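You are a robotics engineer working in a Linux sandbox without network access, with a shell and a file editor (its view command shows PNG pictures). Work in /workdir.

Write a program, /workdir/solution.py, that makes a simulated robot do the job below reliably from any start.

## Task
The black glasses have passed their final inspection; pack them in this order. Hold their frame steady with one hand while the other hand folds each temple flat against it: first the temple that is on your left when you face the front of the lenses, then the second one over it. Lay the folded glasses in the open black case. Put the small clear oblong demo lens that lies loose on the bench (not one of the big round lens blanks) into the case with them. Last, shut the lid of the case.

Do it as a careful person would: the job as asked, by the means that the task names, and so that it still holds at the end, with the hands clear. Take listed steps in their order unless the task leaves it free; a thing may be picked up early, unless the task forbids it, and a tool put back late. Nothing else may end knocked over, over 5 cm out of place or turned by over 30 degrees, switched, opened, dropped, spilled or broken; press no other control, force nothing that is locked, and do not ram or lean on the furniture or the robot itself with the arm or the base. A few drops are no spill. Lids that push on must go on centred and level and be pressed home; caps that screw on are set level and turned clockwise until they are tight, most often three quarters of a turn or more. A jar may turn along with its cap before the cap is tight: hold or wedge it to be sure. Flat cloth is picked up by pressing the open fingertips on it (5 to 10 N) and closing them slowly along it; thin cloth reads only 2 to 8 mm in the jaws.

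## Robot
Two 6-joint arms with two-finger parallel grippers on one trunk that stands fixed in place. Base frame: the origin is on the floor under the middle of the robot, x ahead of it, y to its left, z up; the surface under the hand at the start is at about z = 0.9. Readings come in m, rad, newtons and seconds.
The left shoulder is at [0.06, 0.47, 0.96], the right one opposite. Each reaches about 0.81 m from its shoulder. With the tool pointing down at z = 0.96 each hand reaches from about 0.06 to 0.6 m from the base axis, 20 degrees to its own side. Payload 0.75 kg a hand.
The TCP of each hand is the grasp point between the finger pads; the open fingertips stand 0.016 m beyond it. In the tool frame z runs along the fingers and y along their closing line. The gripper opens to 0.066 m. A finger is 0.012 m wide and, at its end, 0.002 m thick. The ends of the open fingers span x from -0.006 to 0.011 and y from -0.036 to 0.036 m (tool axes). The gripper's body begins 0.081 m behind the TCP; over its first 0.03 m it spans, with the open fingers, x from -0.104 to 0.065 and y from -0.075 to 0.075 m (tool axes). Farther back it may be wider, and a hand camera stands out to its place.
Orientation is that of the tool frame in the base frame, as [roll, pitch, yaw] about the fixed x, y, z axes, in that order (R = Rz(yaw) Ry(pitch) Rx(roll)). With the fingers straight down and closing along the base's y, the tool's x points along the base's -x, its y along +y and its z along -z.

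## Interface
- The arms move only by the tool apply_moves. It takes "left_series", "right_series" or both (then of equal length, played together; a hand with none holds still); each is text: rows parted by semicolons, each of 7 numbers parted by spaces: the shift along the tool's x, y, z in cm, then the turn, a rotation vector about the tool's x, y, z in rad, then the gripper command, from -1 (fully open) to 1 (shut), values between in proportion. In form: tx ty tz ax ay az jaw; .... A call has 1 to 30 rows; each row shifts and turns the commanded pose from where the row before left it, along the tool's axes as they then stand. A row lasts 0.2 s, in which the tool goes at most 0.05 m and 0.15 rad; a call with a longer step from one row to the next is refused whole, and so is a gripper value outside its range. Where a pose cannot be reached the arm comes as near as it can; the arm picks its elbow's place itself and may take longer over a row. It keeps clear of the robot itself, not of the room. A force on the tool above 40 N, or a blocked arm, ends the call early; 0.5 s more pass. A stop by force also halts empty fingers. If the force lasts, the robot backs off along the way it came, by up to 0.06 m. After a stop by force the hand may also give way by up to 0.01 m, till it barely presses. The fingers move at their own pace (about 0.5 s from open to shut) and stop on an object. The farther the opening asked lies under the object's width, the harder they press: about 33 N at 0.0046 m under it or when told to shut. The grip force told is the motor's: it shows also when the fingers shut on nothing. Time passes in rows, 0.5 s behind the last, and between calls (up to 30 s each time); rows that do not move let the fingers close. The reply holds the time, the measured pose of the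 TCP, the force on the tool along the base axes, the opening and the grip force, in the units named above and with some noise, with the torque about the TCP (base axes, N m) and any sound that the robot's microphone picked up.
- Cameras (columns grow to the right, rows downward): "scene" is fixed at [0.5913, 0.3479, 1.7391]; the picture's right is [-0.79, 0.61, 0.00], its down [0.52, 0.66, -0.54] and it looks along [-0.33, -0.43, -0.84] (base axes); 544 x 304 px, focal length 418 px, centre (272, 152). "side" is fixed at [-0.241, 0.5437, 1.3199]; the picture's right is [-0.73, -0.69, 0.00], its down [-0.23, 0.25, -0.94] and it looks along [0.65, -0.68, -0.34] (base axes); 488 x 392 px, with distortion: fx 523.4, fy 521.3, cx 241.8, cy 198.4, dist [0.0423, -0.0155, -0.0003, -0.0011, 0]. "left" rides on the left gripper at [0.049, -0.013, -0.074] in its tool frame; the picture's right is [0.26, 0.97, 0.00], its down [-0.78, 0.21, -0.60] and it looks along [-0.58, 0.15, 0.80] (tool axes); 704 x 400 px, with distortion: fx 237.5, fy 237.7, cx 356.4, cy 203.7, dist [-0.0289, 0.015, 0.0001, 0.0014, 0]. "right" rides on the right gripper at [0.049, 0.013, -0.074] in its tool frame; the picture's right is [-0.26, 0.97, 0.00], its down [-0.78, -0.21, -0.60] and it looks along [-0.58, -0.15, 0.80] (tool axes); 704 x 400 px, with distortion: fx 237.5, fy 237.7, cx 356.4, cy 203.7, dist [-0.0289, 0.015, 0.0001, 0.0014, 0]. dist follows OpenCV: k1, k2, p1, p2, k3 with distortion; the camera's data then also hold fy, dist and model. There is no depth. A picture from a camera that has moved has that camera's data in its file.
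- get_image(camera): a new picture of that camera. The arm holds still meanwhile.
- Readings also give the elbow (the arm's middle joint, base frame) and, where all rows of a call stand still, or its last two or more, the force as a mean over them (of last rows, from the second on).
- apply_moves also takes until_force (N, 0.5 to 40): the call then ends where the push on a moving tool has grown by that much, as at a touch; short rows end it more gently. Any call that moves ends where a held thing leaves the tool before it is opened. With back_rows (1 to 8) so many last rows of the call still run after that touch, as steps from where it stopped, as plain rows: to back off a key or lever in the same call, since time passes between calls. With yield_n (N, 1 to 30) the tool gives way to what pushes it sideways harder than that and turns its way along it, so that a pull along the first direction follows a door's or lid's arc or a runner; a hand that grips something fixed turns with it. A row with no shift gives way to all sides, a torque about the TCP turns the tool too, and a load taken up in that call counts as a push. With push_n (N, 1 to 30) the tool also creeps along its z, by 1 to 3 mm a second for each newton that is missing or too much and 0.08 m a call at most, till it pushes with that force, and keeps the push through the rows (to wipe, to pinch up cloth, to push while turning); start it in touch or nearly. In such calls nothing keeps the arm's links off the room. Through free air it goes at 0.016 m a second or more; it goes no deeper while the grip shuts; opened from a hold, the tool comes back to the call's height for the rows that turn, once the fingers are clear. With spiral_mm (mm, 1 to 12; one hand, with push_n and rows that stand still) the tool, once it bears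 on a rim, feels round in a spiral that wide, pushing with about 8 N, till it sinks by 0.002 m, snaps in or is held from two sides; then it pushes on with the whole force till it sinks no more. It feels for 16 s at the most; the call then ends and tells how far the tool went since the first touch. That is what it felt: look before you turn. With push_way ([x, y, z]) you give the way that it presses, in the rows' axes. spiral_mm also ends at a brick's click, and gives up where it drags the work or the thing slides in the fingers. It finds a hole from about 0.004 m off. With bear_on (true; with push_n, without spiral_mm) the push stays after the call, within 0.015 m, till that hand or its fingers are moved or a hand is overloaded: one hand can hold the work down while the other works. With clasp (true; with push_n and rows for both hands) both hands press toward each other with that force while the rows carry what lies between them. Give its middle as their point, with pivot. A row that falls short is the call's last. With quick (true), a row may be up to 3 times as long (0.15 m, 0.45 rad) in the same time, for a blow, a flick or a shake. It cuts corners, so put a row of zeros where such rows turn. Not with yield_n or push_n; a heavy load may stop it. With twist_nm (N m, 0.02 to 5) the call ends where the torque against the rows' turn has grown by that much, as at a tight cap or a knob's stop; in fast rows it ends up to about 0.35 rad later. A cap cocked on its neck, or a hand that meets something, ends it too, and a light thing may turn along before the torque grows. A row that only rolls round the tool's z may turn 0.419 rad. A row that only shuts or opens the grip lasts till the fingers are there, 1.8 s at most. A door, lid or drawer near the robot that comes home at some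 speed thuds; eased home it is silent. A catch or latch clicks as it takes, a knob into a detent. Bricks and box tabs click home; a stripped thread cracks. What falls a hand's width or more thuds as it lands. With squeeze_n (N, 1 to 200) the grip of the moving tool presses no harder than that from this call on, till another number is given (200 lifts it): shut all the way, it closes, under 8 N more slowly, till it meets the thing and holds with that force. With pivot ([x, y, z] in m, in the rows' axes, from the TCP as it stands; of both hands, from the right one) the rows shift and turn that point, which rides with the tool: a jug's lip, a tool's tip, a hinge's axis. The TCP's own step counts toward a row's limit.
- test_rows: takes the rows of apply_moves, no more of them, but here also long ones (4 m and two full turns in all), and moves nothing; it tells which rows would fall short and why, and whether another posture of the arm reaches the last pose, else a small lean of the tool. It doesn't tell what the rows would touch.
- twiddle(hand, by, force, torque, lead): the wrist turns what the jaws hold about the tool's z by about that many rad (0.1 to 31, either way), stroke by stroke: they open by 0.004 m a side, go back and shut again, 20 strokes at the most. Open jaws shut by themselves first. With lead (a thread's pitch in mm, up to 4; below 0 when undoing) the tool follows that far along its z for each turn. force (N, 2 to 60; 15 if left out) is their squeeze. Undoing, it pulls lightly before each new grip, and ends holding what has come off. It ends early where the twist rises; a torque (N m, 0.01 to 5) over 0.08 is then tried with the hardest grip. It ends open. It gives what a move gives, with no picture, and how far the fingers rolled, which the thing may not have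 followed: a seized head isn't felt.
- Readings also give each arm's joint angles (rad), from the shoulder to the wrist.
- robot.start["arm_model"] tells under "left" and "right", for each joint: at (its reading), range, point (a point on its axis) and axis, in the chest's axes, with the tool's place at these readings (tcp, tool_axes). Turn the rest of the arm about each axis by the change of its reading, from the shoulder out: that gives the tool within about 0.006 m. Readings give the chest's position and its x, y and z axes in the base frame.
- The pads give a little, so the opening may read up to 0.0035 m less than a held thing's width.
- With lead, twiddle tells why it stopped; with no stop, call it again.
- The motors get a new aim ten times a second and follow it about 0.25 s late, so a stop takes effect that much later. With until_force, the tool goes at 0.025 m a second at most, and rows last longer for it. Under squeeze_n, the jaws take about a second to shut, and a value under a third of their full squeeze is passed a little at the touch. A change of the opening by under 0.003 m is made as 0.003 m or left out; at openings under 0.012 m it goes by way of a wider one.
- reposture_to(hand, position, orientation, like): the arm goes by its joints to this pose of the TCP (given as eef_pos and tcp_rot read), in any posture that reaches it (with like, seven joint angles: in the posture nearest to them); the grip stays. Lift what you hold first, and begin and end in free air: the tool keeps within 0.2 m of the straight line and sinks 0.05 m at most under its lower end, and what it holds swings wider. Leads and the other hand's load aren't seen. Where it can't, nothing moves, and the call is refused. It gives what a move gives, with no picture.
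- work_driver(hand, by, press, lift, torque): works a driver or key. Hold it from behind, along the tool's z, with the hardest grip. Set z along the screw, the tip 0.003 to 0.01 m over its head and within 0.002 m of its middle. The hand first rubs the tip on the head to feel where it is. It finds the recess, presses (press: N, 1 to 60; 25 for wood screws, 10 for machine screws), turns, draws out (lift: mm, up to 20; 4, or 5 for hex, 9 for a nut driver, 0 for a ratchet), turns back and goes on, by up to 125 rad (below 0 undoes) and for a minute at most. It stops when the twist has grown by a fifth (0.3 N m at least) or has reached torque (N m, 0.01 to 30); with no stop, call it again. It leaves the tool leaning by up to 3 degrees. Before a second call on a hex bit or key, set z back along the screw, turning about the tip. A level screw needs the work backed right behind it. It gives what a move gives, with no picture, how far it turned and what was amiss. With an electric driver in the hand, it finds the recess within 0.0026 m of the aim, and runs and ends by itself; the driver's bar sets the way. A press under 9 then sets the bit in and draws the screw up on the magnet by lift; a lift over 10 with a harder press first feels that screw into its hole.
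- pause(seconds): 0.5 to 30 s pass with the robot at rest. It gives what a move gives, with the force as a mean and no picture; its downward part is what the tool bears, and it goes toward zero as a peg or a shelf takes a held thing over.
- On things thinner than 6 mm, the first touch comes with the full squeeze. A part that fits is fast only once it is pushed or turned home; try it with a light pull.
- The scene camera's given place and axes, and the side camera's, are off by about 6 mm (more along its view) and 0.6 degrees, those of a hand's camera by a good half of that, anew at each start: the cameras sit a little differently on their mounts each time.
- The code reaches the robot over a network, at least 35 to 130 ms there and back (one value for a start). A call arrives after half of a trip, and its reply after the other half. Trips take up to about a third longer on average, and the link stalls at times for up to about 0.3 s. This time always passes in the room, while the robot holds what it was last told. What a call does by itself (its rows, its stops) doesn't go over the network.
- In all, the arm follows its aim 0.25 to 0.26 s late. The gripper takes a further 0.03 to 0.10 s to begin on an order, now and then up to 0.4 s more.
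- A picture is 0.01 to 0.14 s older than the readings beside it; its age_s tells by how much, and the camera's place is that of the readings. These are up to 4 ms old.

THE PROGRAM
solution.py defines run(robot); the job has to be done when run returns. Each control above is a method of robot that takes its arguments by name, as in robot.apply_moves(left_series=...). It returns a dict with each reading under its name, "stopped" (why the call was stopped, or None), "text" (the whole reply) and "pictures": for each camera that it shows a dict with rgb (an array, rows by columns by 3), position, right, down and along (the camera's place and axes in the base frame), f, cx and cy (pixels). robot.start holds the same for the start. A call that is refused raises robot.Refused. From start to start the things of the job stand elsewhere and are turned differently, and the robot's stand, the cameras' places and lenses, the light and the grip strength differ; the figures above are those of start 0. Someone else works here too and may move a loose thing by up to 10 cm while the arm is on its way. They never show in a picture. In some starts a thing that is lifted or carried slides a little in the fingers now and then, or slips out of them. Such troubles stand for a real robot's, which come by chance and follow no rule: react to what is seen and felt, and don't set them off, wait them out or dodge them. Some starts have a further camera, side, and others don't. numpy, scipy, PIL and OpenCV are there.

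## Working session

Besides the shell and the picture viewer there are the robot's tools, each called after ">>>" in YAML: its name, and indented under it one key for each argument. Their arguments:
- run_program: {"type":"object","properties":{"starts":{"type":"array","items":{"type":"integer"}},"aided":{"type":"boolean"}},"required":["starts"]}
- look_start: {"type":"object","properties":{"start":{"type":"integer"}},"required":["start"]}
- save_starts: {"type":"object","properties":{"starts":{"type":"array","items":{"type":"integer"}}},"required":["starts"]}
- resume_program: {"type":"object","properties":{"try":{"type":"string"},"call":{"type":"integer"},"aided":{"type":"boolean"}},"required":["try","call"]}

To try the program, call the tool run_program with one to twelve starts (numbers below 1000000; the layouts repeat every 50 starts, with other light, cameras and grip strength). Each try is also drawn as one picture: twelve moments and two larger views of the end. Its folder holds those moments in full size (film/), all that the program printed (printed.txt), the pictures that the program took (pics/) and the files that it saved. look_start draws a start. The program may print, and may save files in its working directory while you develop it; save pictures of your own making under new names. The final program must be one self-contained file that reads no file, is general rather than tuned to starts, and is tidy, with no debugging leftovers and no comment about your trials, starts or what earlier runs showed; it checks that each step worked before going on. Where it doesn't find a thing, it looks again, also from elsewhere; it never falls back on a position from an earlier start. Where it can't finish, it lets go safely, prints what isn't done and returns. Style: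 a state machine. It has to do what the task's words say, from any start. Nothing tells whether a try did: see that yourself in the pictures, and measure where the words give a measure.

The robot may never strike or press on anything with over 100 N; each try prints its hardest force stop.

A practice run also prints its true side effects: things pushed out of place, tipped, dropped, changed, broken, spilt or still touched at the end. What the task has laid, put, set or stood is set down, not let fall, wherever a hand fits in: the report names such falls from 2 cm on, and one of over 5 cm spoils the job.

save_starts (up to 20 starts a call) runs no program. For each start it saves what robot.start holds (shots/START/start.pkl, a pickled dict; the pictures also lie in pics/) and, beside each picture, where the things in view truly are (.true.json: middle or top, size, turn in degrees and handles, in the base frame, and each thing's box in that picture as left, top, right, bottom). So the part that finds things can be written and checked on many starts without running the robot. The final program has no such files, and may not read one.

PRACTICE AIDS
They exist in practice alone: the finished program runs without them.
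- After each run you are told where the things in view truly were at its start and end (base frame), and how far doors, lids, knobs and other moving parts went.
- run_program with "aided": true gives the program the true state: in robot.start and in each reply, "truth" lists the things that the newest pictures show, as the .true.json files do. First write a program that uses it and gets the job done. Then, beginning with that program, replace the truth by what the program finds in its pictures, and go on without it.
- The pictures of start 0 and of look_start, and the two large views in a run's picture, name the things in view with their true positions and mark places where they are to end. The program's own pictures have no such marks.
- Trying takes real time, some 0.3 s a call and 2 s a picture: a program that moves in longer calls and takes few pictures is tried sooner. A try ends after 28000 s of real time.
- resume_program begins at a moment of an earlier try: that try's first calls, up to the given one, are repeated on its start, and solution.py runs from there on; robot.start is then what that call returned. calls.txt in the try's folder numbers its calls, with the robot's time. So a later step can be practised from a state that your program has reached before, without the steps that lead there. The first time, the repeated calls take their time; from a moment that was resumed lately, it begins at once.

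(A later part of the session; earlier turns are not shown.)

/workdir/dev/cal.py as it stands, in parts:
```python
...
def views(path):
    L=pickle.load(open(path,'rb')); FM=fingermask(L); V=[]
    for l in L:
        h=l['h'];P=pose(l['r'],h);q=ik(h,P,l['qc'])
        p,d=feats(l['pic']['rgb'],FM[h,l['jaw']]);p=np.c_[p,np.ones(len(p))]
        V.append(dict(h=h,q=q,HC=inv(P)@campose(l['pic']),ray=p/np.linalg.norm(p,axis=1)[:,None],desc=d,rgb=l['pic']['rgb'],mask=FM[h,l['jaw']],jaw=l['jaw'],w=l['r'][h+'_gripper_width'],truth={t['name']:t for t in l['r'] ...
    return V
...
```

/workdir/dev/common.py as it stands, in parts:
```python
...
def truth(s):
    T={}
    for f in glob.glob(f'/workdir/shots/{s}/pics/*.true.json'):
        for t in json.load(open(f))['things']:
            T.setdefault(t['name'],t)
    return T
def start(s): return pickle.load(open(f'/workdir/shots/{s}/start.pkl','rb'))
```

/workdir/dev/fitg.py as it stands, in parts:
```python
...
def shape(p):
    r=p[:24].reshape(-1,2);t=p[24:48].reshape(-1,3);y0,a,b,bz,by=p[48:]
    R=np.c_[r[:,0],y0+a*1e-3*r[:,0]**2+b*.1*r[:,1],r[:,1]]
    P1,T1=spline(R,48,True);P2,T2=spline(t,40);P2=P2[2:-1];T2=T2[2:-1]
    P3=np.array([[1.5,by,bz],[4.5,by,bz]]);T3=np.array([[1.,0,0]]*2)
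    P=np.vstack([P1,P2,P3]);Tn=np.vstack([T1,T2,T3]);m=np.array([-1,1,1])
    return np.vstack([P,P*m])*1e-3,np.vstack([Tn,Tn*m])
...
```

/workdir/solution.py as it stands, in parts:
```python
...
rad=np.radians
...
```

```bash
mkdir -p /workdir/dev/parts; cd /workdir/dev/parts; df -h /workdir | tail -1
cat > p1_geometry.py <<'EOF'
"""Fold a pair of glasses, pack them and a demo lens into their case, and shut the lid.

The arms first survey the bench and calibrate themselves from those pictures. Each thing is
found by fitting its shape to the hand cameras' pictures, and is fitted again from close by
before and after it is handled. The job itself is the state machine at the end of the file.
"""
import itertools

import cv2
import numpy as np
from numpy import radians as rad
from numpy.lib.stride_tricks import sliding_window_view
from numpy.linalg import norm
from scipy import ndimage
from scipy.interpolate import CubicSpline
from scipy.spatial.transform import Rotation


class Setback(Exception):
    """A step did not work out; the state machine decides how to go on."""


# ---------------------------------------------------------------- geometry

UP = np.array([0.0, 0.0, 1.0])
DOWN = np.diag([-1.0, 1.0, -1.0])  # tool axes with the fingers straight down


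def rx(a):
    c, s = np.cos(a), np.sin(a)
    return np.array([[1, 0, 0], [0, c, -s], [0, s, c]])


def ry(a):
    c, s = np.cos(a), np.sin(a)
    return np.array([[c, 0, s], [0, 1, 0], [-s, 0, c]])


def rz(a):
    c, s = np.cos(a), np.sin(a)
    return np.array([[c, -s, 0], [s, c, 0], [0, 0, 1]])


def turn(vector):
    return cv2.Rodrigues(np.array(vector, float))[0]


def turn_of(axes):
    return Rotation.from_matrix(axes[:3, :3]).as_rotvec()


def frame(axes=np.eye(3), origin=(0, 0, 0)):
    pose = np.eye(4)
    pose[:3, :3], pose[:3, 3] = axes, origin
    return pose


def inverse(pose):
    return frame(pose[:3, :3].T, -pose[:3, :3].T @ pose[:3, 3])


def carry(pose, points):
    """Points given in a frame, in the axes that the frame itself is given in."""
    return np.asarray(points) @ pose[:3, :3].T + pose[:3, 3]


def shifted(pose, by):
    return frame(pose[:3, :3], pose[:3, 3] + by)


def about(axes, point):
    """The turn by these axes round a point."""
    return frame(axes, point - axes @ point)


def apart(a, b):
    """Distance and angle between two poses."""
    return norm(a[:3, 3] - b[:3, 3]), norm(turn_of(a[:3, :3].T @ b[:3, :3]))


def straight(a, b, step, angle=0.1):
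    """Poses on the straight way from a (left out) to b."""
    distance, swing = apart(a, b)
    count = int(max(1, np.ceil(distance / step), np.ceil(swing / angle)))
    spin = turn_of(a[:3, :3].T @ b[:3, :3])
    return [frame(a[:3, :3] @ turn(spin * t), a[:3, 3] + (b[:3, 3] - a[:3, 3]) * t)
            for t in np.arange(1, count + 1) / count]


def unit(vectors):
    return vectors / np.maximum(norm(vectors, axis=-1, keepdims=True), 1e-12)


def wrap(angle):
    return (angle + np.pi) % (2 * np.pi) - np.pi


def heading(pose):
    return np.arctan2(pose[1, 0], pose[0, 0])


def curve(knots, count, closed=False):
    """Evenly spaced points on a smooth curve through knots given in millimetres."""
    knots = np.array(knots + knots[:1] if closed else knots, float) / 1000
    spline = CubicSpline(np.linspace(0, 1, len(knots)), knots,
                         bc_type="periodic" if closed else "natural")
    dense = spline(np.linspace(0, 1, 400))
    run = np.r_[0, np.cumsum(norm(np.diff(dense, axis=0), axis=1))]
    at = np.linspace(0, run[-1], count, endpoint=not closed)
    return np.column_stack([np.interp(at, run, column) for column in dense.T])
EOF
cat > p2_arm.py <<'EOF'


# ---------------------------------------------------------------- the arms

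UPPER_ARM, UPPER_BEND, FOREARM, HAND = np.hypot(0.3, 0.06), np.arctan2(0.06, 0.3), 0.3, 0.2
TIP = 0.0163        # the fingertips stand this far beyond the TCP
TIP_MIDDLE = 0.003  # the middle of their edge, along the tool's x
WIDEST = 0.066
# Joint ranges used here: inside the hard limits, and away from a straight elbow or wrist.
LOWEST = np.array([-2.9, -1.6, 0.48, -1.9, 0.33, -2.93])
HIGHEST = np.array([2.9, 1.15, 2.9, 1.9, 2.1, 2.93])
FINGER_BALLS = np.array([[0.002, 0.003, 0.009, 0.007], [0.001, 0.006, -0.002, 0.011],
                         [-0.001, 0.009, -0.017, 0.016], [-0.003, 0.012, -0.035, 0.022],
                         [-0.005, 0.015, -0.056, 0.030]])
BODY_BALLS = np.array(
    [[x, y, -0.091, 0.021] for x in (-0.019, 0.011) for y in np.linspace(-0.06, 0.06, 6)]
    + [[0.05, 0.013, -0.077, 0.014], [0.05, -0.013, -0.077, 0.014], [-0.045, 0, -0.108, 0.02],
       [-0.076, 0.008, -0.103, 0.029], [-0.076, -0.008, -0.103, 0.029]]
    + [[-0.005, 0, z, 0.035] for z in (-0.125, -0.15, -0.175, -0.2)])
FINGERS = 2 * len(FINGER_BALLS)


class Arm:
    """One arm: its kinematics, its calibration, and where it is and is aimed."""

    def __init__(self, side, start):
        self.side = side
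        model = start["arm_model"][side]
        self.shoulder = np.add(start["chest position"], model["point"][1])
        self.signs = np.array([-1.0, 1, 1, -1, 1, -1]) if side == "left" else np.ones(6)
        self.zero = np.zeros(6)  # what the true joint angles have over the read ones
        self.read = np.delete(start[side + "_joint angles"], 2)
        self.take_readings(start)
        self.aim = self.read.copy()
        self.bias = -self.sag(self.read)
        self.sense = np.zeros(6)  # the way that each joint last moved
        self.opening = WIDEST
        self.told_mount = inverse(self.forward(self.read)) @ camera_pose(start["pictures"][side])
        self.mount = self.told_mount

    def take_readings(self, reply):
        axes = Rotation.from_euler("xyz", reply[self.side + "_tcp_rot"]).as_matrix()
        self.read = self.solve(frame(axes, reply[self.side + "_eef_pos"]), self.read)
        self.width = reply[self.side + "_gripper_width"]

    @property
    def joints(self):
        return self.read + self.zero

    @property
    def pose(self):
        return self.forward(self.joints)

    def chain(self, joints):
        """The elbow's place, the wrist's place and the tool's pose."""
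        q = joints * self.signs
        waist = rz(q[0])
        elbow = self.shoulder + (waist @ ry(q[1] + UPPER_BEND))[:, 2] * UPPER_ARM
        axes = waist @ ry(q[1] + q[2])
        wrist = elbow + axes[:, 2] * FOREARM
        axes = axes @ rz(q[3]) @ ry(q[4]) @ rz(q[5])
        return elbow, wrist, frame(axes, wrist + axes[:, 2] * HAND)

    def forward(self, joints):
        return self.chain(joints)[2]

    def solve(self, pose, near=None):
        """Joint angles for a pose; one that is too far off gives a straight elbow."""
        x, y, z = pose[:3, 3] - pose[:3, 2] * HAND - self.shoulder
        out = np.hypot(x, y)
        span = np.hypot(out, z)
        cosine = (UPPER_ARM ** 2 + span ** 2 - FOREARM ** 2) / (2 * UPPER_ARM * span)
        waist = np.arctan2(y, x)
        upper = np.arctan2(out, z) - np.arccos(min(cosine, 1.0))
        fore = np.arctan2(out - UPPER_ARM * np.sin(upper), z - UPPER_ARM * np.cos(upper))
        w = (rz(waist) @ ry(fore)).T @ pose[:3, :3]
        q = self.signs * [waist, upper - UPPER_BEND, fore - upper + UPPER_BEND,
                          np.arctan2(w[1, 2], w[0, 2]), np.arccos(np.clip(w[2, 2], -1, 1)),
                          np.arctan2(w[2, 1], -w[2, 0])]
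        return q if near is None else near + wrap(q - near)

    def trace(self, poses, near=None):
        """Joint angles along a row of poses, or None if the arm cannot follow them."""
        path = []
        for pose in poses:
            near = self.solve(pose, near)
            if leeway(near) < 0:
                return None
            path.append(near)
        return path

    def balls(self, joints, width):
        """Balls (x, y, z, radius) that cover the fingers, the hand and the forearm."""
        elbow, wrist, pose = self.chain(joints)
        finger = FINGER_BALLS + [0, width / 2, 0, 0]
        hand = np.vstack([finger, finger * [1, -1, 1, 1], BODY_BALLS])
        hand[:, :3] = carry(pose, hand[:, :3])
        forearm = [[*(wrist + (elbow - wrist) * t), 0.035] for t in (0.12, 0.25, 0.4, 0.6)]
        return np.vstack([hand, forearm])

    def sag(self, joints):
        """How far the aim has to lead each joint to bear the arm's weight."""
        return rad([0, 0.78 - 3.1 * self.stretch(joints), 0, 0, 0, 0])

    def friction(self, joints):
        """How far the aim has to lead each joint to keep it moving."""
        return rad([0.14, 0.42 + 1.57 * self.stretch(joints), 0.45, 0.26, 0.28, 0.32])

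    @staticmethod
    def stretch(joints):
        return UPPER_ARM * np.sin(joints[1] + UPPER_BEND) + FOREARM * np.sin(joints[1] + joints[2])

    def aims_for(self, path):
        """Aims that make the soft joints follow a path of true joint angles."""
        aims, last = [], self.joints
        for joints in path:
            moved = np.abs(joints - last) > 0.0015
            self.sense = np.where(moved, np.sign(joints - last), self.sense)
            last = np.where(moved, joints, last)
            aims.append(joints - self.zero + self.bias + self.sag(joints)
                        + self.sense * self.friction(joints))
        return aims

    def learn_lag(self, weight):
        lag = self.aim - self.read - self.sag(self.joints) - self.sense * self.friction(self.joints)
        self.bias += weight * (lag - self.bias)

    def row(self, aim):
        """The text of the row that takes the command on to this aim."""
        step = inverse(self.forward(self.aim)) @ self.forward(aim)
        self.aim = aim
        numbers = [*step[:3, 3] * 100, *turn_of(step), 1 - 2 * self.opening / WIDEST]
        return " ".join(f"{number:.5f}" for number in numbers)

    def swing(self, a, b, step=0.03, angle=0.11):
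        """Joint angles from a (left out) to b, all joints moving evenly."""
        distance, swing = apart(self.forward(a), self.forward(b))
        count = int(max(1, np.ceil(distance / step), np.ceil(swing / angle),
                        np.ceil(np.abs(b - a).max() / (1.4 * angle))))
        return [a + (b - a) * t for t in np.arange(1, count + 1) / count]


def leeway(joints):
    """How far the nearest joint is from the end of its range."""
    return min((joints - LOWEST).min(), (HIGHEST - joints).min())


def gap(balls, others):
    """The least distance between two sets of balls."""
    between = norm(balls[:, None, :3] - others[None, :, :3], axis=2)
    return (between - balls[:, None, 3] - others[None, :, 3]).min()


class Body:
    """The robot: moves its arms and takes pictures."""

    def __init__(self, robot):
        self.robot = robot
        self.left, self.right = Arm("left", robot.start), Arm("right", robot.start)
        self.arms = (self.left, self.right)

    def other(self, arm):
        return self.right if arm is self.left else self.left

    def send(self, aims, rest=0, **options):
        """Lead each arm's command through its list of aims, and then hold still for some rows."""
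        steps = {arm: [] for arm in aims}
        for arm, targets in aims.items():
            for a, b in zip([arm.aim] + targets, targets):
                steps[arm] += arm.swing(a, b, 0.046, 0.14)
        count = max(len(row) for row in steps.values()) + rest
        for first in range(0, count, 30):
            numbers = range(first, min(count, first + 30))
            series = {arm.side + "_series": ";".join(arm.row(row[min(k, len(row) - 1)]) for k in numbers)
                      for arm, row in steps.items()}
            reply = self.robot.apply_moves(**series, **options)
            for arm in self.arms:
                arm.take_readings(reply)
            for arm in aims:
                if reply["stopped"] or np.abs(arm.aim - arm.read).max() > 0.12:
                    arm.aim, arm.bias, arm.sense = arm.read.copy(), -arm.sag(arm.joints), np.zeros(6)
                    raise Setback(f"the {arm.side} arm was held up: {reply['stopped']}")

    def follow(self, paths, free=True, rest=1):
        """Move arms along paths of true joint angles; free tells that they end in free air."""
        self.send({arm: arm.aims_for(path) for arm, path in paths.items()}, rest)
        if free:
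            for arm in paths:
                arm.learn_lag(0.6)

    def settle(self, arm, joints, within):
        """Work off what friction has left between the hand and where it should be."""
        goal = arm.forward(joints)
        before = None
        for _ in range(5):
            distance, angle = apart(arm.pose, goal)
            if distance + 0.02 * angle < within:
                break
            error = joints - arm.joints
            off = np.abs(error) * [0.5, 0.5, 0.35, 0.2, 0.2, 0.03] > 0.3 * within
            back = off & (np.sign(error) != arm.sense)
            stuck = np.zeros(6) if before is None else np.abs(arm.read - before) < 0.2 * np.abs(error)
            slack = np.sign(error) * arm.friction(joints) * np.where(back, 1.7, 0.15 * stuck)
            arm.sense = np.where(off, np.sign(error), arm.sense)
            before = arm.read
            self.send({arm: [arm.aim + off * (error + slack)]}, rest=1)
        arm.learn_lag(0.6)

    def glide(self, arm, poses, step=0.02, within=None, free=True):
        """Take the tool through poses in straight lines."""
        way = []
        for a, b in zip([arm.pose] + poses, poses):
            way += straight(a, b, step, 5 * step)
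        path = [arm.solve(pose) for pose in way]
        if min(leeway(joints) for joints in path) < -0.09:
            raise Setback(f"the {arm.side} arm cannot go that way")
        self.follow({arm: path}, free)
        if within:
            self.settle(arm, path[-1], within)

    def jaws(self, arm, opening, squeeze=None):
        """Open or shut the fingers and wait for them."""
        arm.opening = float(np.clip(opening, 0, WIDEST))
        self.send({arm: [arm.aim]}, rest=2, **({"squeeze_n": squeeze} if squeeze else {}))

    def look(self, arm):
        picture = self.robot.get_image(camera=arm.side)["pictures"][arm.side]
        arm.read = arm.solve(camera_pose(picture) @ inverse(arm.told_mount), arm.read)
        return View(picture, arm, self.other(arm))
EOF
cat > p3_camera.py <<'EOF'


# ---------------------------------------------------------------- pictures

# Convex parts of a finger, as seen from the hand's camera: x, y beyond its inner tip, z.
FINGER_PARTS = [
    np.array([[-0.003, 0, TIP], [0.008, 0, TIP], [0.008, 0.002, TIP], [-0.003, 0.002, TIP],
              [-0.028, 0.003, -0.04], [0.019, 0.003, -0.04], [0.019, 0.024, -0.04], [-0.028, 0.024, -0.04]]),
    np.array([[x, y, z] for y in (0.003, 0.027) for x, z in
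              ((-0.028, -0.04), (0.018, -0.037), (0.026, -0.046), (0.027, -0.056), (0.018, -0.072),
               (-0.036, -0.072))])]


def camera_pose(picture):
    u, _, v = np.linalg.svd(np.column_stack([picture["right"], picture["down"], picture["along"]]))
    return frame(u @ v, picture["position"])


def sample(image, pixels):
    """Values of a float image at fractional pixels; NaN outside it."""
    flat = pixels.reshape(-1, 2).astype(np.float32)
    padded = np.pad(flat, ((0, -len(flat) % 256), (0, 0))).reshape(-1, 256, 2)
    values = cv2.remap(image, padded, None, cv2.INTER_LINEAR, borderValue=np.nan)
    return values.ravel()[:len(flat)].reshape(pixels.shape[:-1])


def fixed(pixels):
    """Pixels in the fixed-point form that OpenCV draws with shift=3."""
    return np.round(np.clip(pixels, -4000, 4000) * 8).astype(np.int32)


class View:
    """A hand camera's picture, with the pose that it was truly taken from."""

    def __init__(self, picture, arm, other):
        self.rgb = np.ascontiguousarray(picture["rgb"][..., :3])
        self.focal = np.array([picture["f"], picture.get("fy", picture["f"])])
        self.centre = np.array([picture["cx"], picture["cy"]])
        self.bend = np.array(picture.get("dist", np.zeros(5)), float)
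        self.arm, self.read, self.width = arm, arm.read, arm.width
        self.other = (other, other.read, other.width)
        self.place()

    def place(self):
        """Set the pose from the arm's calibration, and mark what the two hands hide."""
        self.tool = self.arm.forward(self.read + self.arm.zero)
        self.pose = self.tool @ self.arm.mount
        hidden = np.zeros(self.rgb.shape[:2], np.uint8)
        for part, side in itertools.product(FINGER_PARTS, (-1, 1)):
            corners = carry(self.tool, (part + [0, self.width / 2, 0]) * [1, side, 1])
            cv2.fillConvexPoly(hidden, cv2.convexHull(fixed(self.project(corners))), 1, shift=3)
        other, read, width = self.other
        for *centre, radius in other.balls(read + other.zero, width):
            if self.depth(centre) > radius:
                size = self.focal[0] * radius * norm(centre - self.pose[:3, 3]) / self.depth(centre) ** 2
                cv2.circle(hidden, fixed(self.project(np.array(centre))).tolist(), int(8 * size), 1, -1, shift=3)
        self.hidden = cv2.dilate(hidden, np.ones((5, 5), np.uint8)) > 0
        self.layers = {}

    def depth(self, points):
        return (points - self.pose[:3, 3]) @ self.pose[:3, 2]

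    def project(self, points, pose=None):
        pose = self.pose if pose is None else pose
        seen = (points - pose[:3, 3]) @ pose[:3, :3]
        flat = seen[..., :2] / np.maximum(seen[..., 2:], 1e-3)
        x, y = flat[..., 0], flat[..., 1]
        r = np.minimum(x * x + y * y, 3.5)
        k1, k2, p1, p2, k3 = self.bend
        gain = 1 + r * (k1 + r * (k2 + r * k3))
        tangential = np.clip([2 * p1 * x * y + p2 * (r + 2 * x * x), p1 * (r + 2 * y * y) + 2 * p2 * x * y], -0.1, 0.1)
        return np.stack([x * gain + tangential[0], y * gain + tangential[1]], -1) * self.focal + self.centre

    def rays(self, pixels):
        """Unit directions of pixels, in the camera's axes."""
        lens = np.array([[self.focal[0], 0, self.centre[0]], [0, self.focal[1], self.centre[1]], [0, 0, 1]])
        flat = cv2.undistortPoints(np.reshape(pixels, (-1, 1, 2)).astype(float), lens, self.bend)[:, 0]
        return unit(np.column_stack([flat, np.ones(len(flat))]))

    def layer(self, cue):
        """The picture filtered by a cue, NaN where the hands hide it."""
        if cue not in self.layers:
            self.layers[cue] = np.where(self.hidden, np.nan, cue(self)).astype(np.float32)
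        return self.layers[cue]

    def sees(self, points):
        return np.isfinite(sample(self.layer(green), self.project(points))) & (self.depth(points) > 0.02)


# ---------------------------------------------------------------- self-calibration

# Spread of the joints' zeros, the camera's place and the camera's turn, for one arm.
CALIBRATION_SPREAD = np.r_[rad([0.9, 0.4, 0.4, 2.5, 2.5, 2.5]), [0.004] * 3, rad([0.4] * 3)]


def features(view):
    grey = cv2.cvtColor(view.rgb, cv2.COLOR_RGB2GRAY)
    allowed = 1 - cv2.dilate(view.hidden.astype(np.uint8), np.ones((15, 15), np.uint8))
    sift = cv2.SIFT_create(contrastThreshold=0.012, enable_precise_upscale=True)
    points, looks = sift.detectAndCompute((255 * (grey / 255) ** 0.7).astype(np.uint8), allowed)
    if len(points) < 2:
        return np.zeros((0, 3)), np.zeros((0, 128))
    return view.rays([point.pt for point in points]), np.sqrt(looks / looks.sum(1, keepdims=True))


def matches(views):
    """Rows of (view, view, ray, ray) for the features that two views share."""
    found = [features(view) for view in views]
    rows = [np.zeros((0, 8))]
    for (i, (rays_i, looks_i)), (j, (rays_j, looks_j)) in itertools.combinations(enumerate(found), 2):
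        if len(rays_i) and len(rays_j):
            unlike = np.sqrt(np.maximum(0, 2 - 2 * looks_i @ looks_j.T))
            best, two = unlike.argmin(1), np.sort(unlike, 1)[:, :2]
            keep = (two[:, 0] < 0.8 * two[:, 1]) & (unlike.argmin(0)[best] == np.arange(len(best)))
            rows.append(np.column_stack([np.tile([i, j], (keep.sum(), 1)), rays_i[keep], rays_j[best[keep]]]))
    return np.vstack(rows)


def fingertips(views):
    """Pixels of the two open fingers' outermost corners: the fingers stay dark in all views."""
    view = views[0]
    lightest = np.max([v.rgb[..., 1] for v in views], 0).astype(np.float32)
    lightest = cv2.resize(lightest, None, fx=4, fy=4, interpolation=cv2.INTER_LINEAR)
    tips = []
    for side in (-1, 1):
        corner = np.array([0.008, side * (view.width / 2 + 0.0003), TIP])
        u, v = np.round(view.project(corner, view.arm.told_mount) * 4).astype(int)
        left, top = u - 240, max(v - 200, 0)
        patch = lightest[top:v + 320, left:u + 240]
        dark = patch < (np.percentile(patch, 5) + np.percentile(patch, 80)) / 2
        _, labels, stats, _ = cv2.connectedComponentsWithStats(dark.astype(np.uint8))
        rows, columns = np.nonzero(labels == 1 + stats[1:, cv2.CC_STAT_AREA].argmax())
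        k = np.argmin(rows + 0.7 * side * columns)
        tips.append((corner, (np.array([columns[k] + left, rows[k] + top]) + 0.5) / 4 - 0.5))
    return tips


def calibrate(arms, views):
    """Find the joints' true zeros and the cameras' true mounts; returns how many matches agree."""
    tips = {arm: [view for view in views if view.arm is arm and view.width > WIDEST - 0.003] for arm in arms}
    tips = {arm: (group[0], fingertips(group)) for arm, group in tips.items()}
    shared = matches(views)
    pairs = shared[:, :2].astype(int)

    def split(guess):
        return {arm: (part[:6], arm.told_mount @ frame(turn(part[9:]), part[6:9]))
                for arm, part in zip(arms, guess.reshape(2, 12))}

    def misfit(guess):
        parts = split(guess)
        poses = np.array([v.arm.forward(v.read + parts[v.arm][0]) @ parts[v.arm][1] for v in views])
        a = np.einsum("nij,nj->ni", poses[pairs[:, 0], :3, :3], shared[:, 2:5])
        b = np.einsum("nij,nj->ni", poses[pairs[:, 1], :3, :3], shared[:, 5:8])
        base = poses[pairs[:, 1], :3, 3] - poses[pairs[:, 0], :3, 3]
        across_a, across_b = np.cross(base, a), np.cross(base, b)
        skew = (across_a * b).sum(1) / np.sqrt((across_a ** 2 + across_b ** 2).sum(1) + 1e-12)
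        off = [view.project(corner, parts[arm][1]) - pixel
               for arm, (view, corners) in tips.items() for corner, pixel in corners]
        return np.concatenate([skew * views[0].focal[0], *off])

    guess, spread = np.zeros(24), np.tile(CALIBRATION_SPREAD, 2)
    for scale in (14, 10, 7, 5, 3.5, 2.5, 1.7, 1.2, 0.9, 0.7, 0.6, 0.6, 0.6):
        error = misfit(guess)
        slopes = np.array([(misfit(guess + 1e-5 * axis) - error) / 1e-5 for axis in np.eye(24)])
        weight = 1 / (1.5 * scale * (1 + (error / scale) ** 2)) ** 2
        weight[len(pairs):] = 1 / 0.6 ** 2
        guess -= np.linalg.solve((slopes * weight) @ slopes.T + np.diag(spread ** -2),
                                 (slopes * weight) @ error + guess / spread ** 2)
    for arm, (zero, mount) in split(guess).items():
        arm.zero, arm.mount = zero, mount
    for view in views:
        view.place()
    return int((np.abs(misfit(guess)[:len(pairs)]) < 1).sum())


def green(view):
    return view.rgb[..., 1]
EOF
cat > ../spy.py <<'EOF'


# ======== dev harness
import pickle as _pk, traceback as _tb, time as _time
np.set_printoptions(precision=4,suppress=True,linewidth=200)
class Spy:
    def __init__(s,robot):
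        s._r=robot;s.start=robot.start;s.Refused=robot.Refused;s.n=0;s.truth={};s.log=[];s.t=0;s._see(robot.start)
    def _see(s,r):
        for t in r.get('truth',[]): s.truth[t['name']]=t
        s.t=r.get('time_s',s.t);s.last=r
    def __getattr__(s,name):
        f=getattr(s._r,name)
        def call(**k):
            r=f(**k);s.n+=1;s._see(r)
            s.log.append((s.n,name,k,{a:b for a,b in r.items() if a not in('pictures','truth')},{n:t for n,t in s.truth.items() if n in('glasses','left temple','right temple','demo lens','glasses case','black case lid')}))
            return r
        return call
SPY=None;VIEWS=[]
_vi=View.__init__
def _vinit(s,picture,arm,other):
    _vi(s,picture,arm,other)
    if SPY: s.n=SPY.n;VIEWS.append(dict(n=SPY.n,side=arm.side,read=arm.read,width=arm.width,oread=other.read,owidth=other.width,pic={k:v for k,v in picture.items() if k!='rgb'},truth=SPY.log[-1][4] if SPY.log else {}))
View.__init__=_vinit
def harness(main,robot):
    global SPY
    SPY=Spy(robot);t=_time.time();EXTRA.clear()
    try: main(SPY)
    finally:
        st={k:v for k,v in robot.start.items() if k!='pictures'};st['pictures']={c:{k:v for k,v in p.items() if k!='rgb'} for c,p in robot.start['pictures'].items()}
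        _pk.dump(dict(start=st,views=VIEWS,log=SPY.log,extra=EXTRA),open('log.pkl','wb'))
        print('real %.0f s, cpu %.0f s'%(_time.time()-t,_time.process_time()))
EXTRA={}
EOF
cat > ../probe4.py <<'EOF'
SURVEY = [(0.26, 0.09, 1.10, 40, -20, -20, WIDEST), (0.27, 0.07, 1.08, 70, 0, -40, 0.0),
          (0.25, 0.30, 1.07, 40, -10, -40, WIDEST), (0.36, 0.25, 1.14, 50, -20, -40, WIDEST),
          (0.25, 0.30, 1.07, 0, -20, -10, 0.0), (0.32, 0.20, 1.05, -30, 10, 10, WIDEST),
          (0.37, 0.12, 1.10, -50, -10, -10, WIDEST), (0.28, 0.25, 1.09, -110, -10, 30, 0.0)]
MIRROR=np.diag([1.,-1,1,1])
def main(robot):
    b=Body(robot);views=[]
    for x,y,z,yaw,pitch,roll,w in SURVEY:
        P=frame(rx(rad(roll))@ry(rad(pitch))@rz(rad(yaw))@DOWN,[x,y,z]);paths={}
        for arm,p in ((b.left,P),(b.right,MIRROR@P@MIRROR)):
            arm.opening=w;paths[arm]=arm.swing(arm.joints,arm.solve(p),.04,.13)
        b.follow(paths,rest=2)
        print([((a.pose-a.forward(paths[a][-1]))[:3,3]*1e3).round(1) for a in b.arms])
        views+=[b.look(a) for a in b.arms]
    print(calibrate(b.arms,views))
    for a in b.arms: print(np.degrees(a.zero),(a.mount-a.told_mount)[:3,3]*1e3)
    if abs(robot.start['left_eef_pos'][0]-.2785)>1e-3: return
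    a=b.left
    for p in ([.35,.1,1.05],[.35,.1,1.02],[.352,.101,1.02],[.352,.101,1.023],[.36,.0,1.02],[.36,0,1.0]):
        n=robot.n;P=frame(DOWN,p);b.glide(a,[P]);e=(a.pose-P)[:3,3]*1e3;b.settle(a,a.solve(P),.0007);print('glide',e,'settled',(a.pose-P)[:3,3]*1e3,robot.n-n)
    def rows(arm,P):
        aim=arm.aim;out=';'.join(arm.row(arm.solve(p)) for p in P);arm.aim=aim;return out
    t=robot.test_rows(left_series=rows(a,[frame(DOWN,[.36,0,1.0])])+';0 -0.3 0 0 0 0 1'*25);print(t['text'][:300])
    for ly,lt in [(0,30),(0,0),(-90,30),(-150,30)]:
      for arm,P in ((b.right,frame(rx(rad(45))@DOWN,[.33,-.16,1.0])),(b.left,frame(rx(-rad(lt))@rz(rad(ly))@DOWN,[.33,.02,1.03]))):
        arm.opening=0;b.follow({arm:arm.swing(arm.joints,arm.solve(P))})
      for rt,yw in [(45,90),(45,0),(45,-90),(35,0),(55,-90)]:
        A=frame(rx(rad(rt))@rz(rad(yw))@DOWN,[.33,-.10,1.005]);P=[shifted(A,[0,.005*i,0]) for i in range(29)]
        t=robot.test_rows(right_series=rows(b.right,P))
        G=[gap(b.right.balls(b.right.solve(p),0),b.left.balls(b.left.read,0)) for p in P]
        print(ly,lt,rt,yw,t['text'][:200],(np.array(G[::2])*1e3).round().astype(int))
def run(robot): harness(main,robot)
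EOF
cd ..; cat parts/p1* parts/p2* parts/p3* spy.py probe4.py > ../solution.py; python3 -m py_compile ../solution.py
```

```text
/dev/vda        252G  2.0G   80G   3% /
```

>>> run_program:
  starts: [8]

```text
start 8: the program crashed; ended at 46 s after 44 calls; force stops 0; side effects: none; picture: runs/006_start8/film.png
truly, at the start (base frame, m): glasses middle [0.331, -0.002, 0.918], turned -102.0 degrees; left temple middle [0.415, 0.051, 0.907], turned to 0.0 degrees (shut 0.0, open 89.0); right temple middle [0.386, -0.085, 0.907], turned to 0.0 degrees (shut 0.0, open 89.0); black glasses case top [0.389, 0.248, 0.903], turned 169.0 degrees; demo lens middle [0.383, -0.188, 0.902], turned -50.0 degrees; glasses case middle [0.389, 0.246, 0.915], turned 169.0 degrees; black case lid middle [0.374, 0.172, 0.946], turned to 138.0 degrees (shut 0.0, open 138.0); order card middle [0.541, -0.467, 1.148], turned -89.0 degrees; lens cloth middle [0.362, -0.575, 0.901], its own corners [[0.35, -0.501, 0.903], [0.298, -0.615, 0.902], [0.373, -0.647, 0.903], [0.423, -0.534, 0.9]], 97% lying open; used lens block middle [0.434, -0.605, 0.904], turned -90.0 degrees; spray button middle [0.57, 0.114, 0.982], slid to -0.0 (shut 0.0, open 0.005); lens spray middle [0.57, 0.114, 0.938], turned -90.0 degrees; lens envelope middle [0.548, 0.022, 0.9], turned -92.0 degrees; lid middle [0.656, 0.05, 1.037], turned -82.0 degrees; precision screwdriver middle [0.609, 0.072, 0.904], turned -29.0 degrees
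truly, at the end (base frame, m): glasses middle [0.331, -0.002, 0.918], turned -102.0 degrees; left temple middle [0.415, 0.051, 0.907], turned to 0.0 degrees (shut 0.0, open 89.0); right temple middle [0.386, -0.085, 0.907], turned to 0.0 degrees (shut 0.0, open 89.0); black glasses case top [0.389, 0.248, 0.903], turned 169.0 degrees; demo lens middle [0.383, -0.188, 0.902], turned -50.0 degrees; glasses case middle [0.389, 0.246, 0.915], turned 169.0 degrees; black case lid middle [0.374, 0.172, 0.946], turned to 138.0 degrees (shut 0.0, open 138.0); spray button middle [0.57, 0.114, 0.982], slid to -0.0 (shut 0.0, open 0.005); lens spray middle [0.57, 0.114, 0.938], turned -90.0 degrees; lens envelope middle [0.548, 0.022, 0.9], turned -92.0 degrees; lens envelope middle [0.547, -0.07, 0.9], turned -91.0 degrees; precision screwdriver middle [0.609, 0.072, 0.904], turned -29.0 degrees; lid middle [0.656, 0.05, 1.037], turned -82.0 degrees; rinse bottle middle [0.656, 0.05, 0.97], turned -82.0 degrees; used lens block middle [0.656, 0.106, 0.904], turned -90.0 degrees; order card middle [0.541, -0.467, 1.148], turned -89.0 degrees
truly, parts that move: left temple turns from 0 (shut) to 89 (open) degrees: 0 at the start, 0 to 0 on the way, 0 at the end; right temple turns from 0 (shut) to 89 (open) degrees: 0 at the start, 0 to 0 on the way, 0 at the end; black case lid turns from 0 (shut) to 138 (open) degrees: 138 at the start, 138 to 138 on the way, 138 at the end; spray button slides from 0 (shut) to 5 (open) mm: -0 at the start, -0 to -0 on the way, -0 at the end; pliers handle turns from 0 (shut) to 30 (open) degrees: 0 at the start, 0 to 0 on the way, 0 at the end
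[array([-0.3, -0.3, -1.4]), array([ 0.3, -1.1, -6.6])]
[array([-0.3,  0.3,  4.7]), array([ 0.7,  0.5, -0.5])]
[array([ 1.3, -0.3, -4.8]), array([0.8, 4.4, 0. ])]
[array([ 0.8, -1. , -2.7]), array([ 2.5, -2.6,  1.5])]
[array([0.2, 0.4, 2.9]), array([-1.9, -3.7, -2.1])]
[array([ 1. , -0.6,  0.4]), array([-0.3, -0.4,  1.1])]
[array([0.3, 1.7, 2.8]), array([ 1.5, -0.3,  0. ])]
[array([0.6, 0.4, 2.4]), array([-0.1, -0.5, -0.8])]
353
[-0.5914  0.1959  0.0381  0.6889  2.0794  1.3259] [-0.6324 -0.3587  0.0516]
[ 0.7382 -0.0766 -0.1695 -0.6614 -0.0754  2.5772] [-7.6746  1.8384  7.6653]
glide [-1.218  -2.7711 -2.3234] settled [ 0.0583 -0.9904  1.1716] 6
glide [-0.0259 -0.8901  0.0784] settled [-1.3586  1.3962 -1.2971] 6
glide [ 0.2304 -0.5034 -0.8988] settled [ 0.2315 -0.1928 -1.6307] 6
glide [-0.9461 -0.3194  2.2425] settled [ 0.1333 -0.1204 -0.0971] 2
real 45 s, cpu 2 s
Traceback (most recent call last):
  File "solution.py", line 581, in run
    def run(robot): harness(main,robot)
                    ~~~~~~~^^^^^^^^^^^^
  File "solution.py", line 544, in harness
    try: main(SPY)
         ~~~~^^^^^
  File "solution.py", line 569, in main
    n=robot.n;P=frame(DOWN,p);b.glide(a,[P]);e=(a.pose-P)[:3,3]*1e3;b.settle(a,a.solve(P),.0007);print('glide',e,'settled',(a.pose-P)[:3,3]*1e3,robot.n-n)
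                              ~~~~~~~^^^^^^^
  File "solution.py", line 326, in glide
    raise Setback(f"the {arm.side} arm cannot go that way")
<run_path>.Setback: the left arm cannot go that way
```

```bash
cd /workdir; ls; ls dev dev/parts runs; cat dev/parts/p1_geometry.py
```

```text
__pycache__
dev
pics
runs
shots
solution.py
start0
dev:
V0.pkl
V3.pkl
V8.pkl
apex.py
ba.py
cal.py
common.py
errfit.py
fitg.py
gl0.npy
gl8.npy
gp.npy
grip.py
kin.py
lagfit.py
m.png
m2.png
ortho_case.py
parts
probe1.py
probe2.py
probe3.py
probe4.py
room.py
sheet.py
spy.py
survey_design.py
vol.py

dev/parts:
p1_geometry.py
p2_arm.py
p3_camera.py

runs:
003_start0
004_start0
004_start3
004_start8
005_start8
006_start8
"""Fold a pair of glasses, pack them and a demo lens into their case, and shut the lid.

The arms first survey the bench and calibrate themselves from those pictures. Each thing is
found by fitting its shape to the hand cameras' pictures, and is fitted again from close by
before and after it is handled. The job itself is the state machine at the end of the file.
"""
import itertools

import cv2
import numpy as np
from numpy import radians as rad
from numpy.lib.stride_tricks import sliding_window_view
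from numpy.linalg import norm
from scipy import ndimage
from scipy.interpolate import CubicSpline
from scipy.spatial.transform import Rotation


class Setback(Exception):
    """A step did not work out; the state machine decides how to go on."""


# ---------------------------------------------------------------- geometry

UP = np.array([0.0, 0.0, 1.0])
DOWN = np.diag([-1.0, 1.0, -1.0])  # tool axes with the fingers straight down


def rx(a):
    c, s = np.cos(a), np.sin(a)
    return np.array([[1, 0, 0], [0, c, -s], [0, s, c]])


def ry(a):
    c, s = np.cos(a), np.sin(a)
    return np.array([[c, 0, s], [0, 1, 0], [-s, 0, c]])


def rz(a):
    c, s = np.cos(a), np.sin(a)
    return np.array([[c, -s, 0], [s, c, 0], [0, 0, 1]])


def turn(vector):
    return cv2.Rodrigues(np.array(vector, float))[0]


def turn_of(axes):
    return Rotation.from_matrix(axes[:3, :3]).as_rotvec()


def frame(axes=np.eye(3), origin=(0, 0, 0)):
    pose = np.eye(4)
    pose[:3, :3], pose[:3, 3] = axes, origin
    return pose


def inverse(pose):
    return frame(pose[:3, :3].T, -pose[:3, :3].T @ pose[:3, 3])


def carry(pose, points):
    """Points given in a frame, in the axes that the frame itself is given in."""
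    return np.asarray(points) @ pose[:3, :3].T + pose[:3, 3]


def shifted(pose, by):
    return frame(pose[:3, :3], pose[:3, 3] + by)


def about(axes, point):
    """The turn by these axes round a point."""
    return frame(axes, point - axes @ point)


def apart(a, b):
    """Distance and angle between two poses."""
    return norm(a[:3, 3] - b[:3, 3]), norm(turn_of(a[:3, :3].T @ b[:3, :3]))


def straight(a, b, step, angle=0.1):
    """Poses on the straight way from a (left out) to b."""
    distance, swing = apart(a, b)
    count = int(max(1, np.ceil(distance / step), np.ceil(swing / angle)))
    spin = turn_of(a[:3, :3].T @ b[:3, :3])
    return [frame(a[:3, :3] @ turn(spin * t), a[:3, 3] + (b[:3, 3] - a[:3, 3]) * t)
            for t in np.arange(1, count + 1) / count]


def unit(vectors):
    return vectors / np.maximum(norm(vectors, axis=-1, keepdims=True), 1e-12)


def wrap(angle):
    return (angle + np.pi) % (2 * np.pi) - np.pi


def heading(pose):
    return np.arctan2(pose[1, 0], pose[0, 0])


def curve(knots, count, closed=False):
    """Evenly spaced points on a smooth curve through knots given in millimetres."""
    knots = np.array(knots + knots[:1] if closed else knots, float) / 1000
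    spline = CubicSpline(np.linspace(0, 1, len(knots)), knots,
                         bc_type="periodic" if closed else "natural")
    dense = spline(np.linspace(0, 1, 400))
    run = np.r_[0, np.cumsum(norm(np.diff(dense, axis=0), axis=1))]
    at = np.linspace(0, run[-1], count, endpoint=not closed)
    return np.column_stack([np.interp(at, run, column) for column in dense.T])
```

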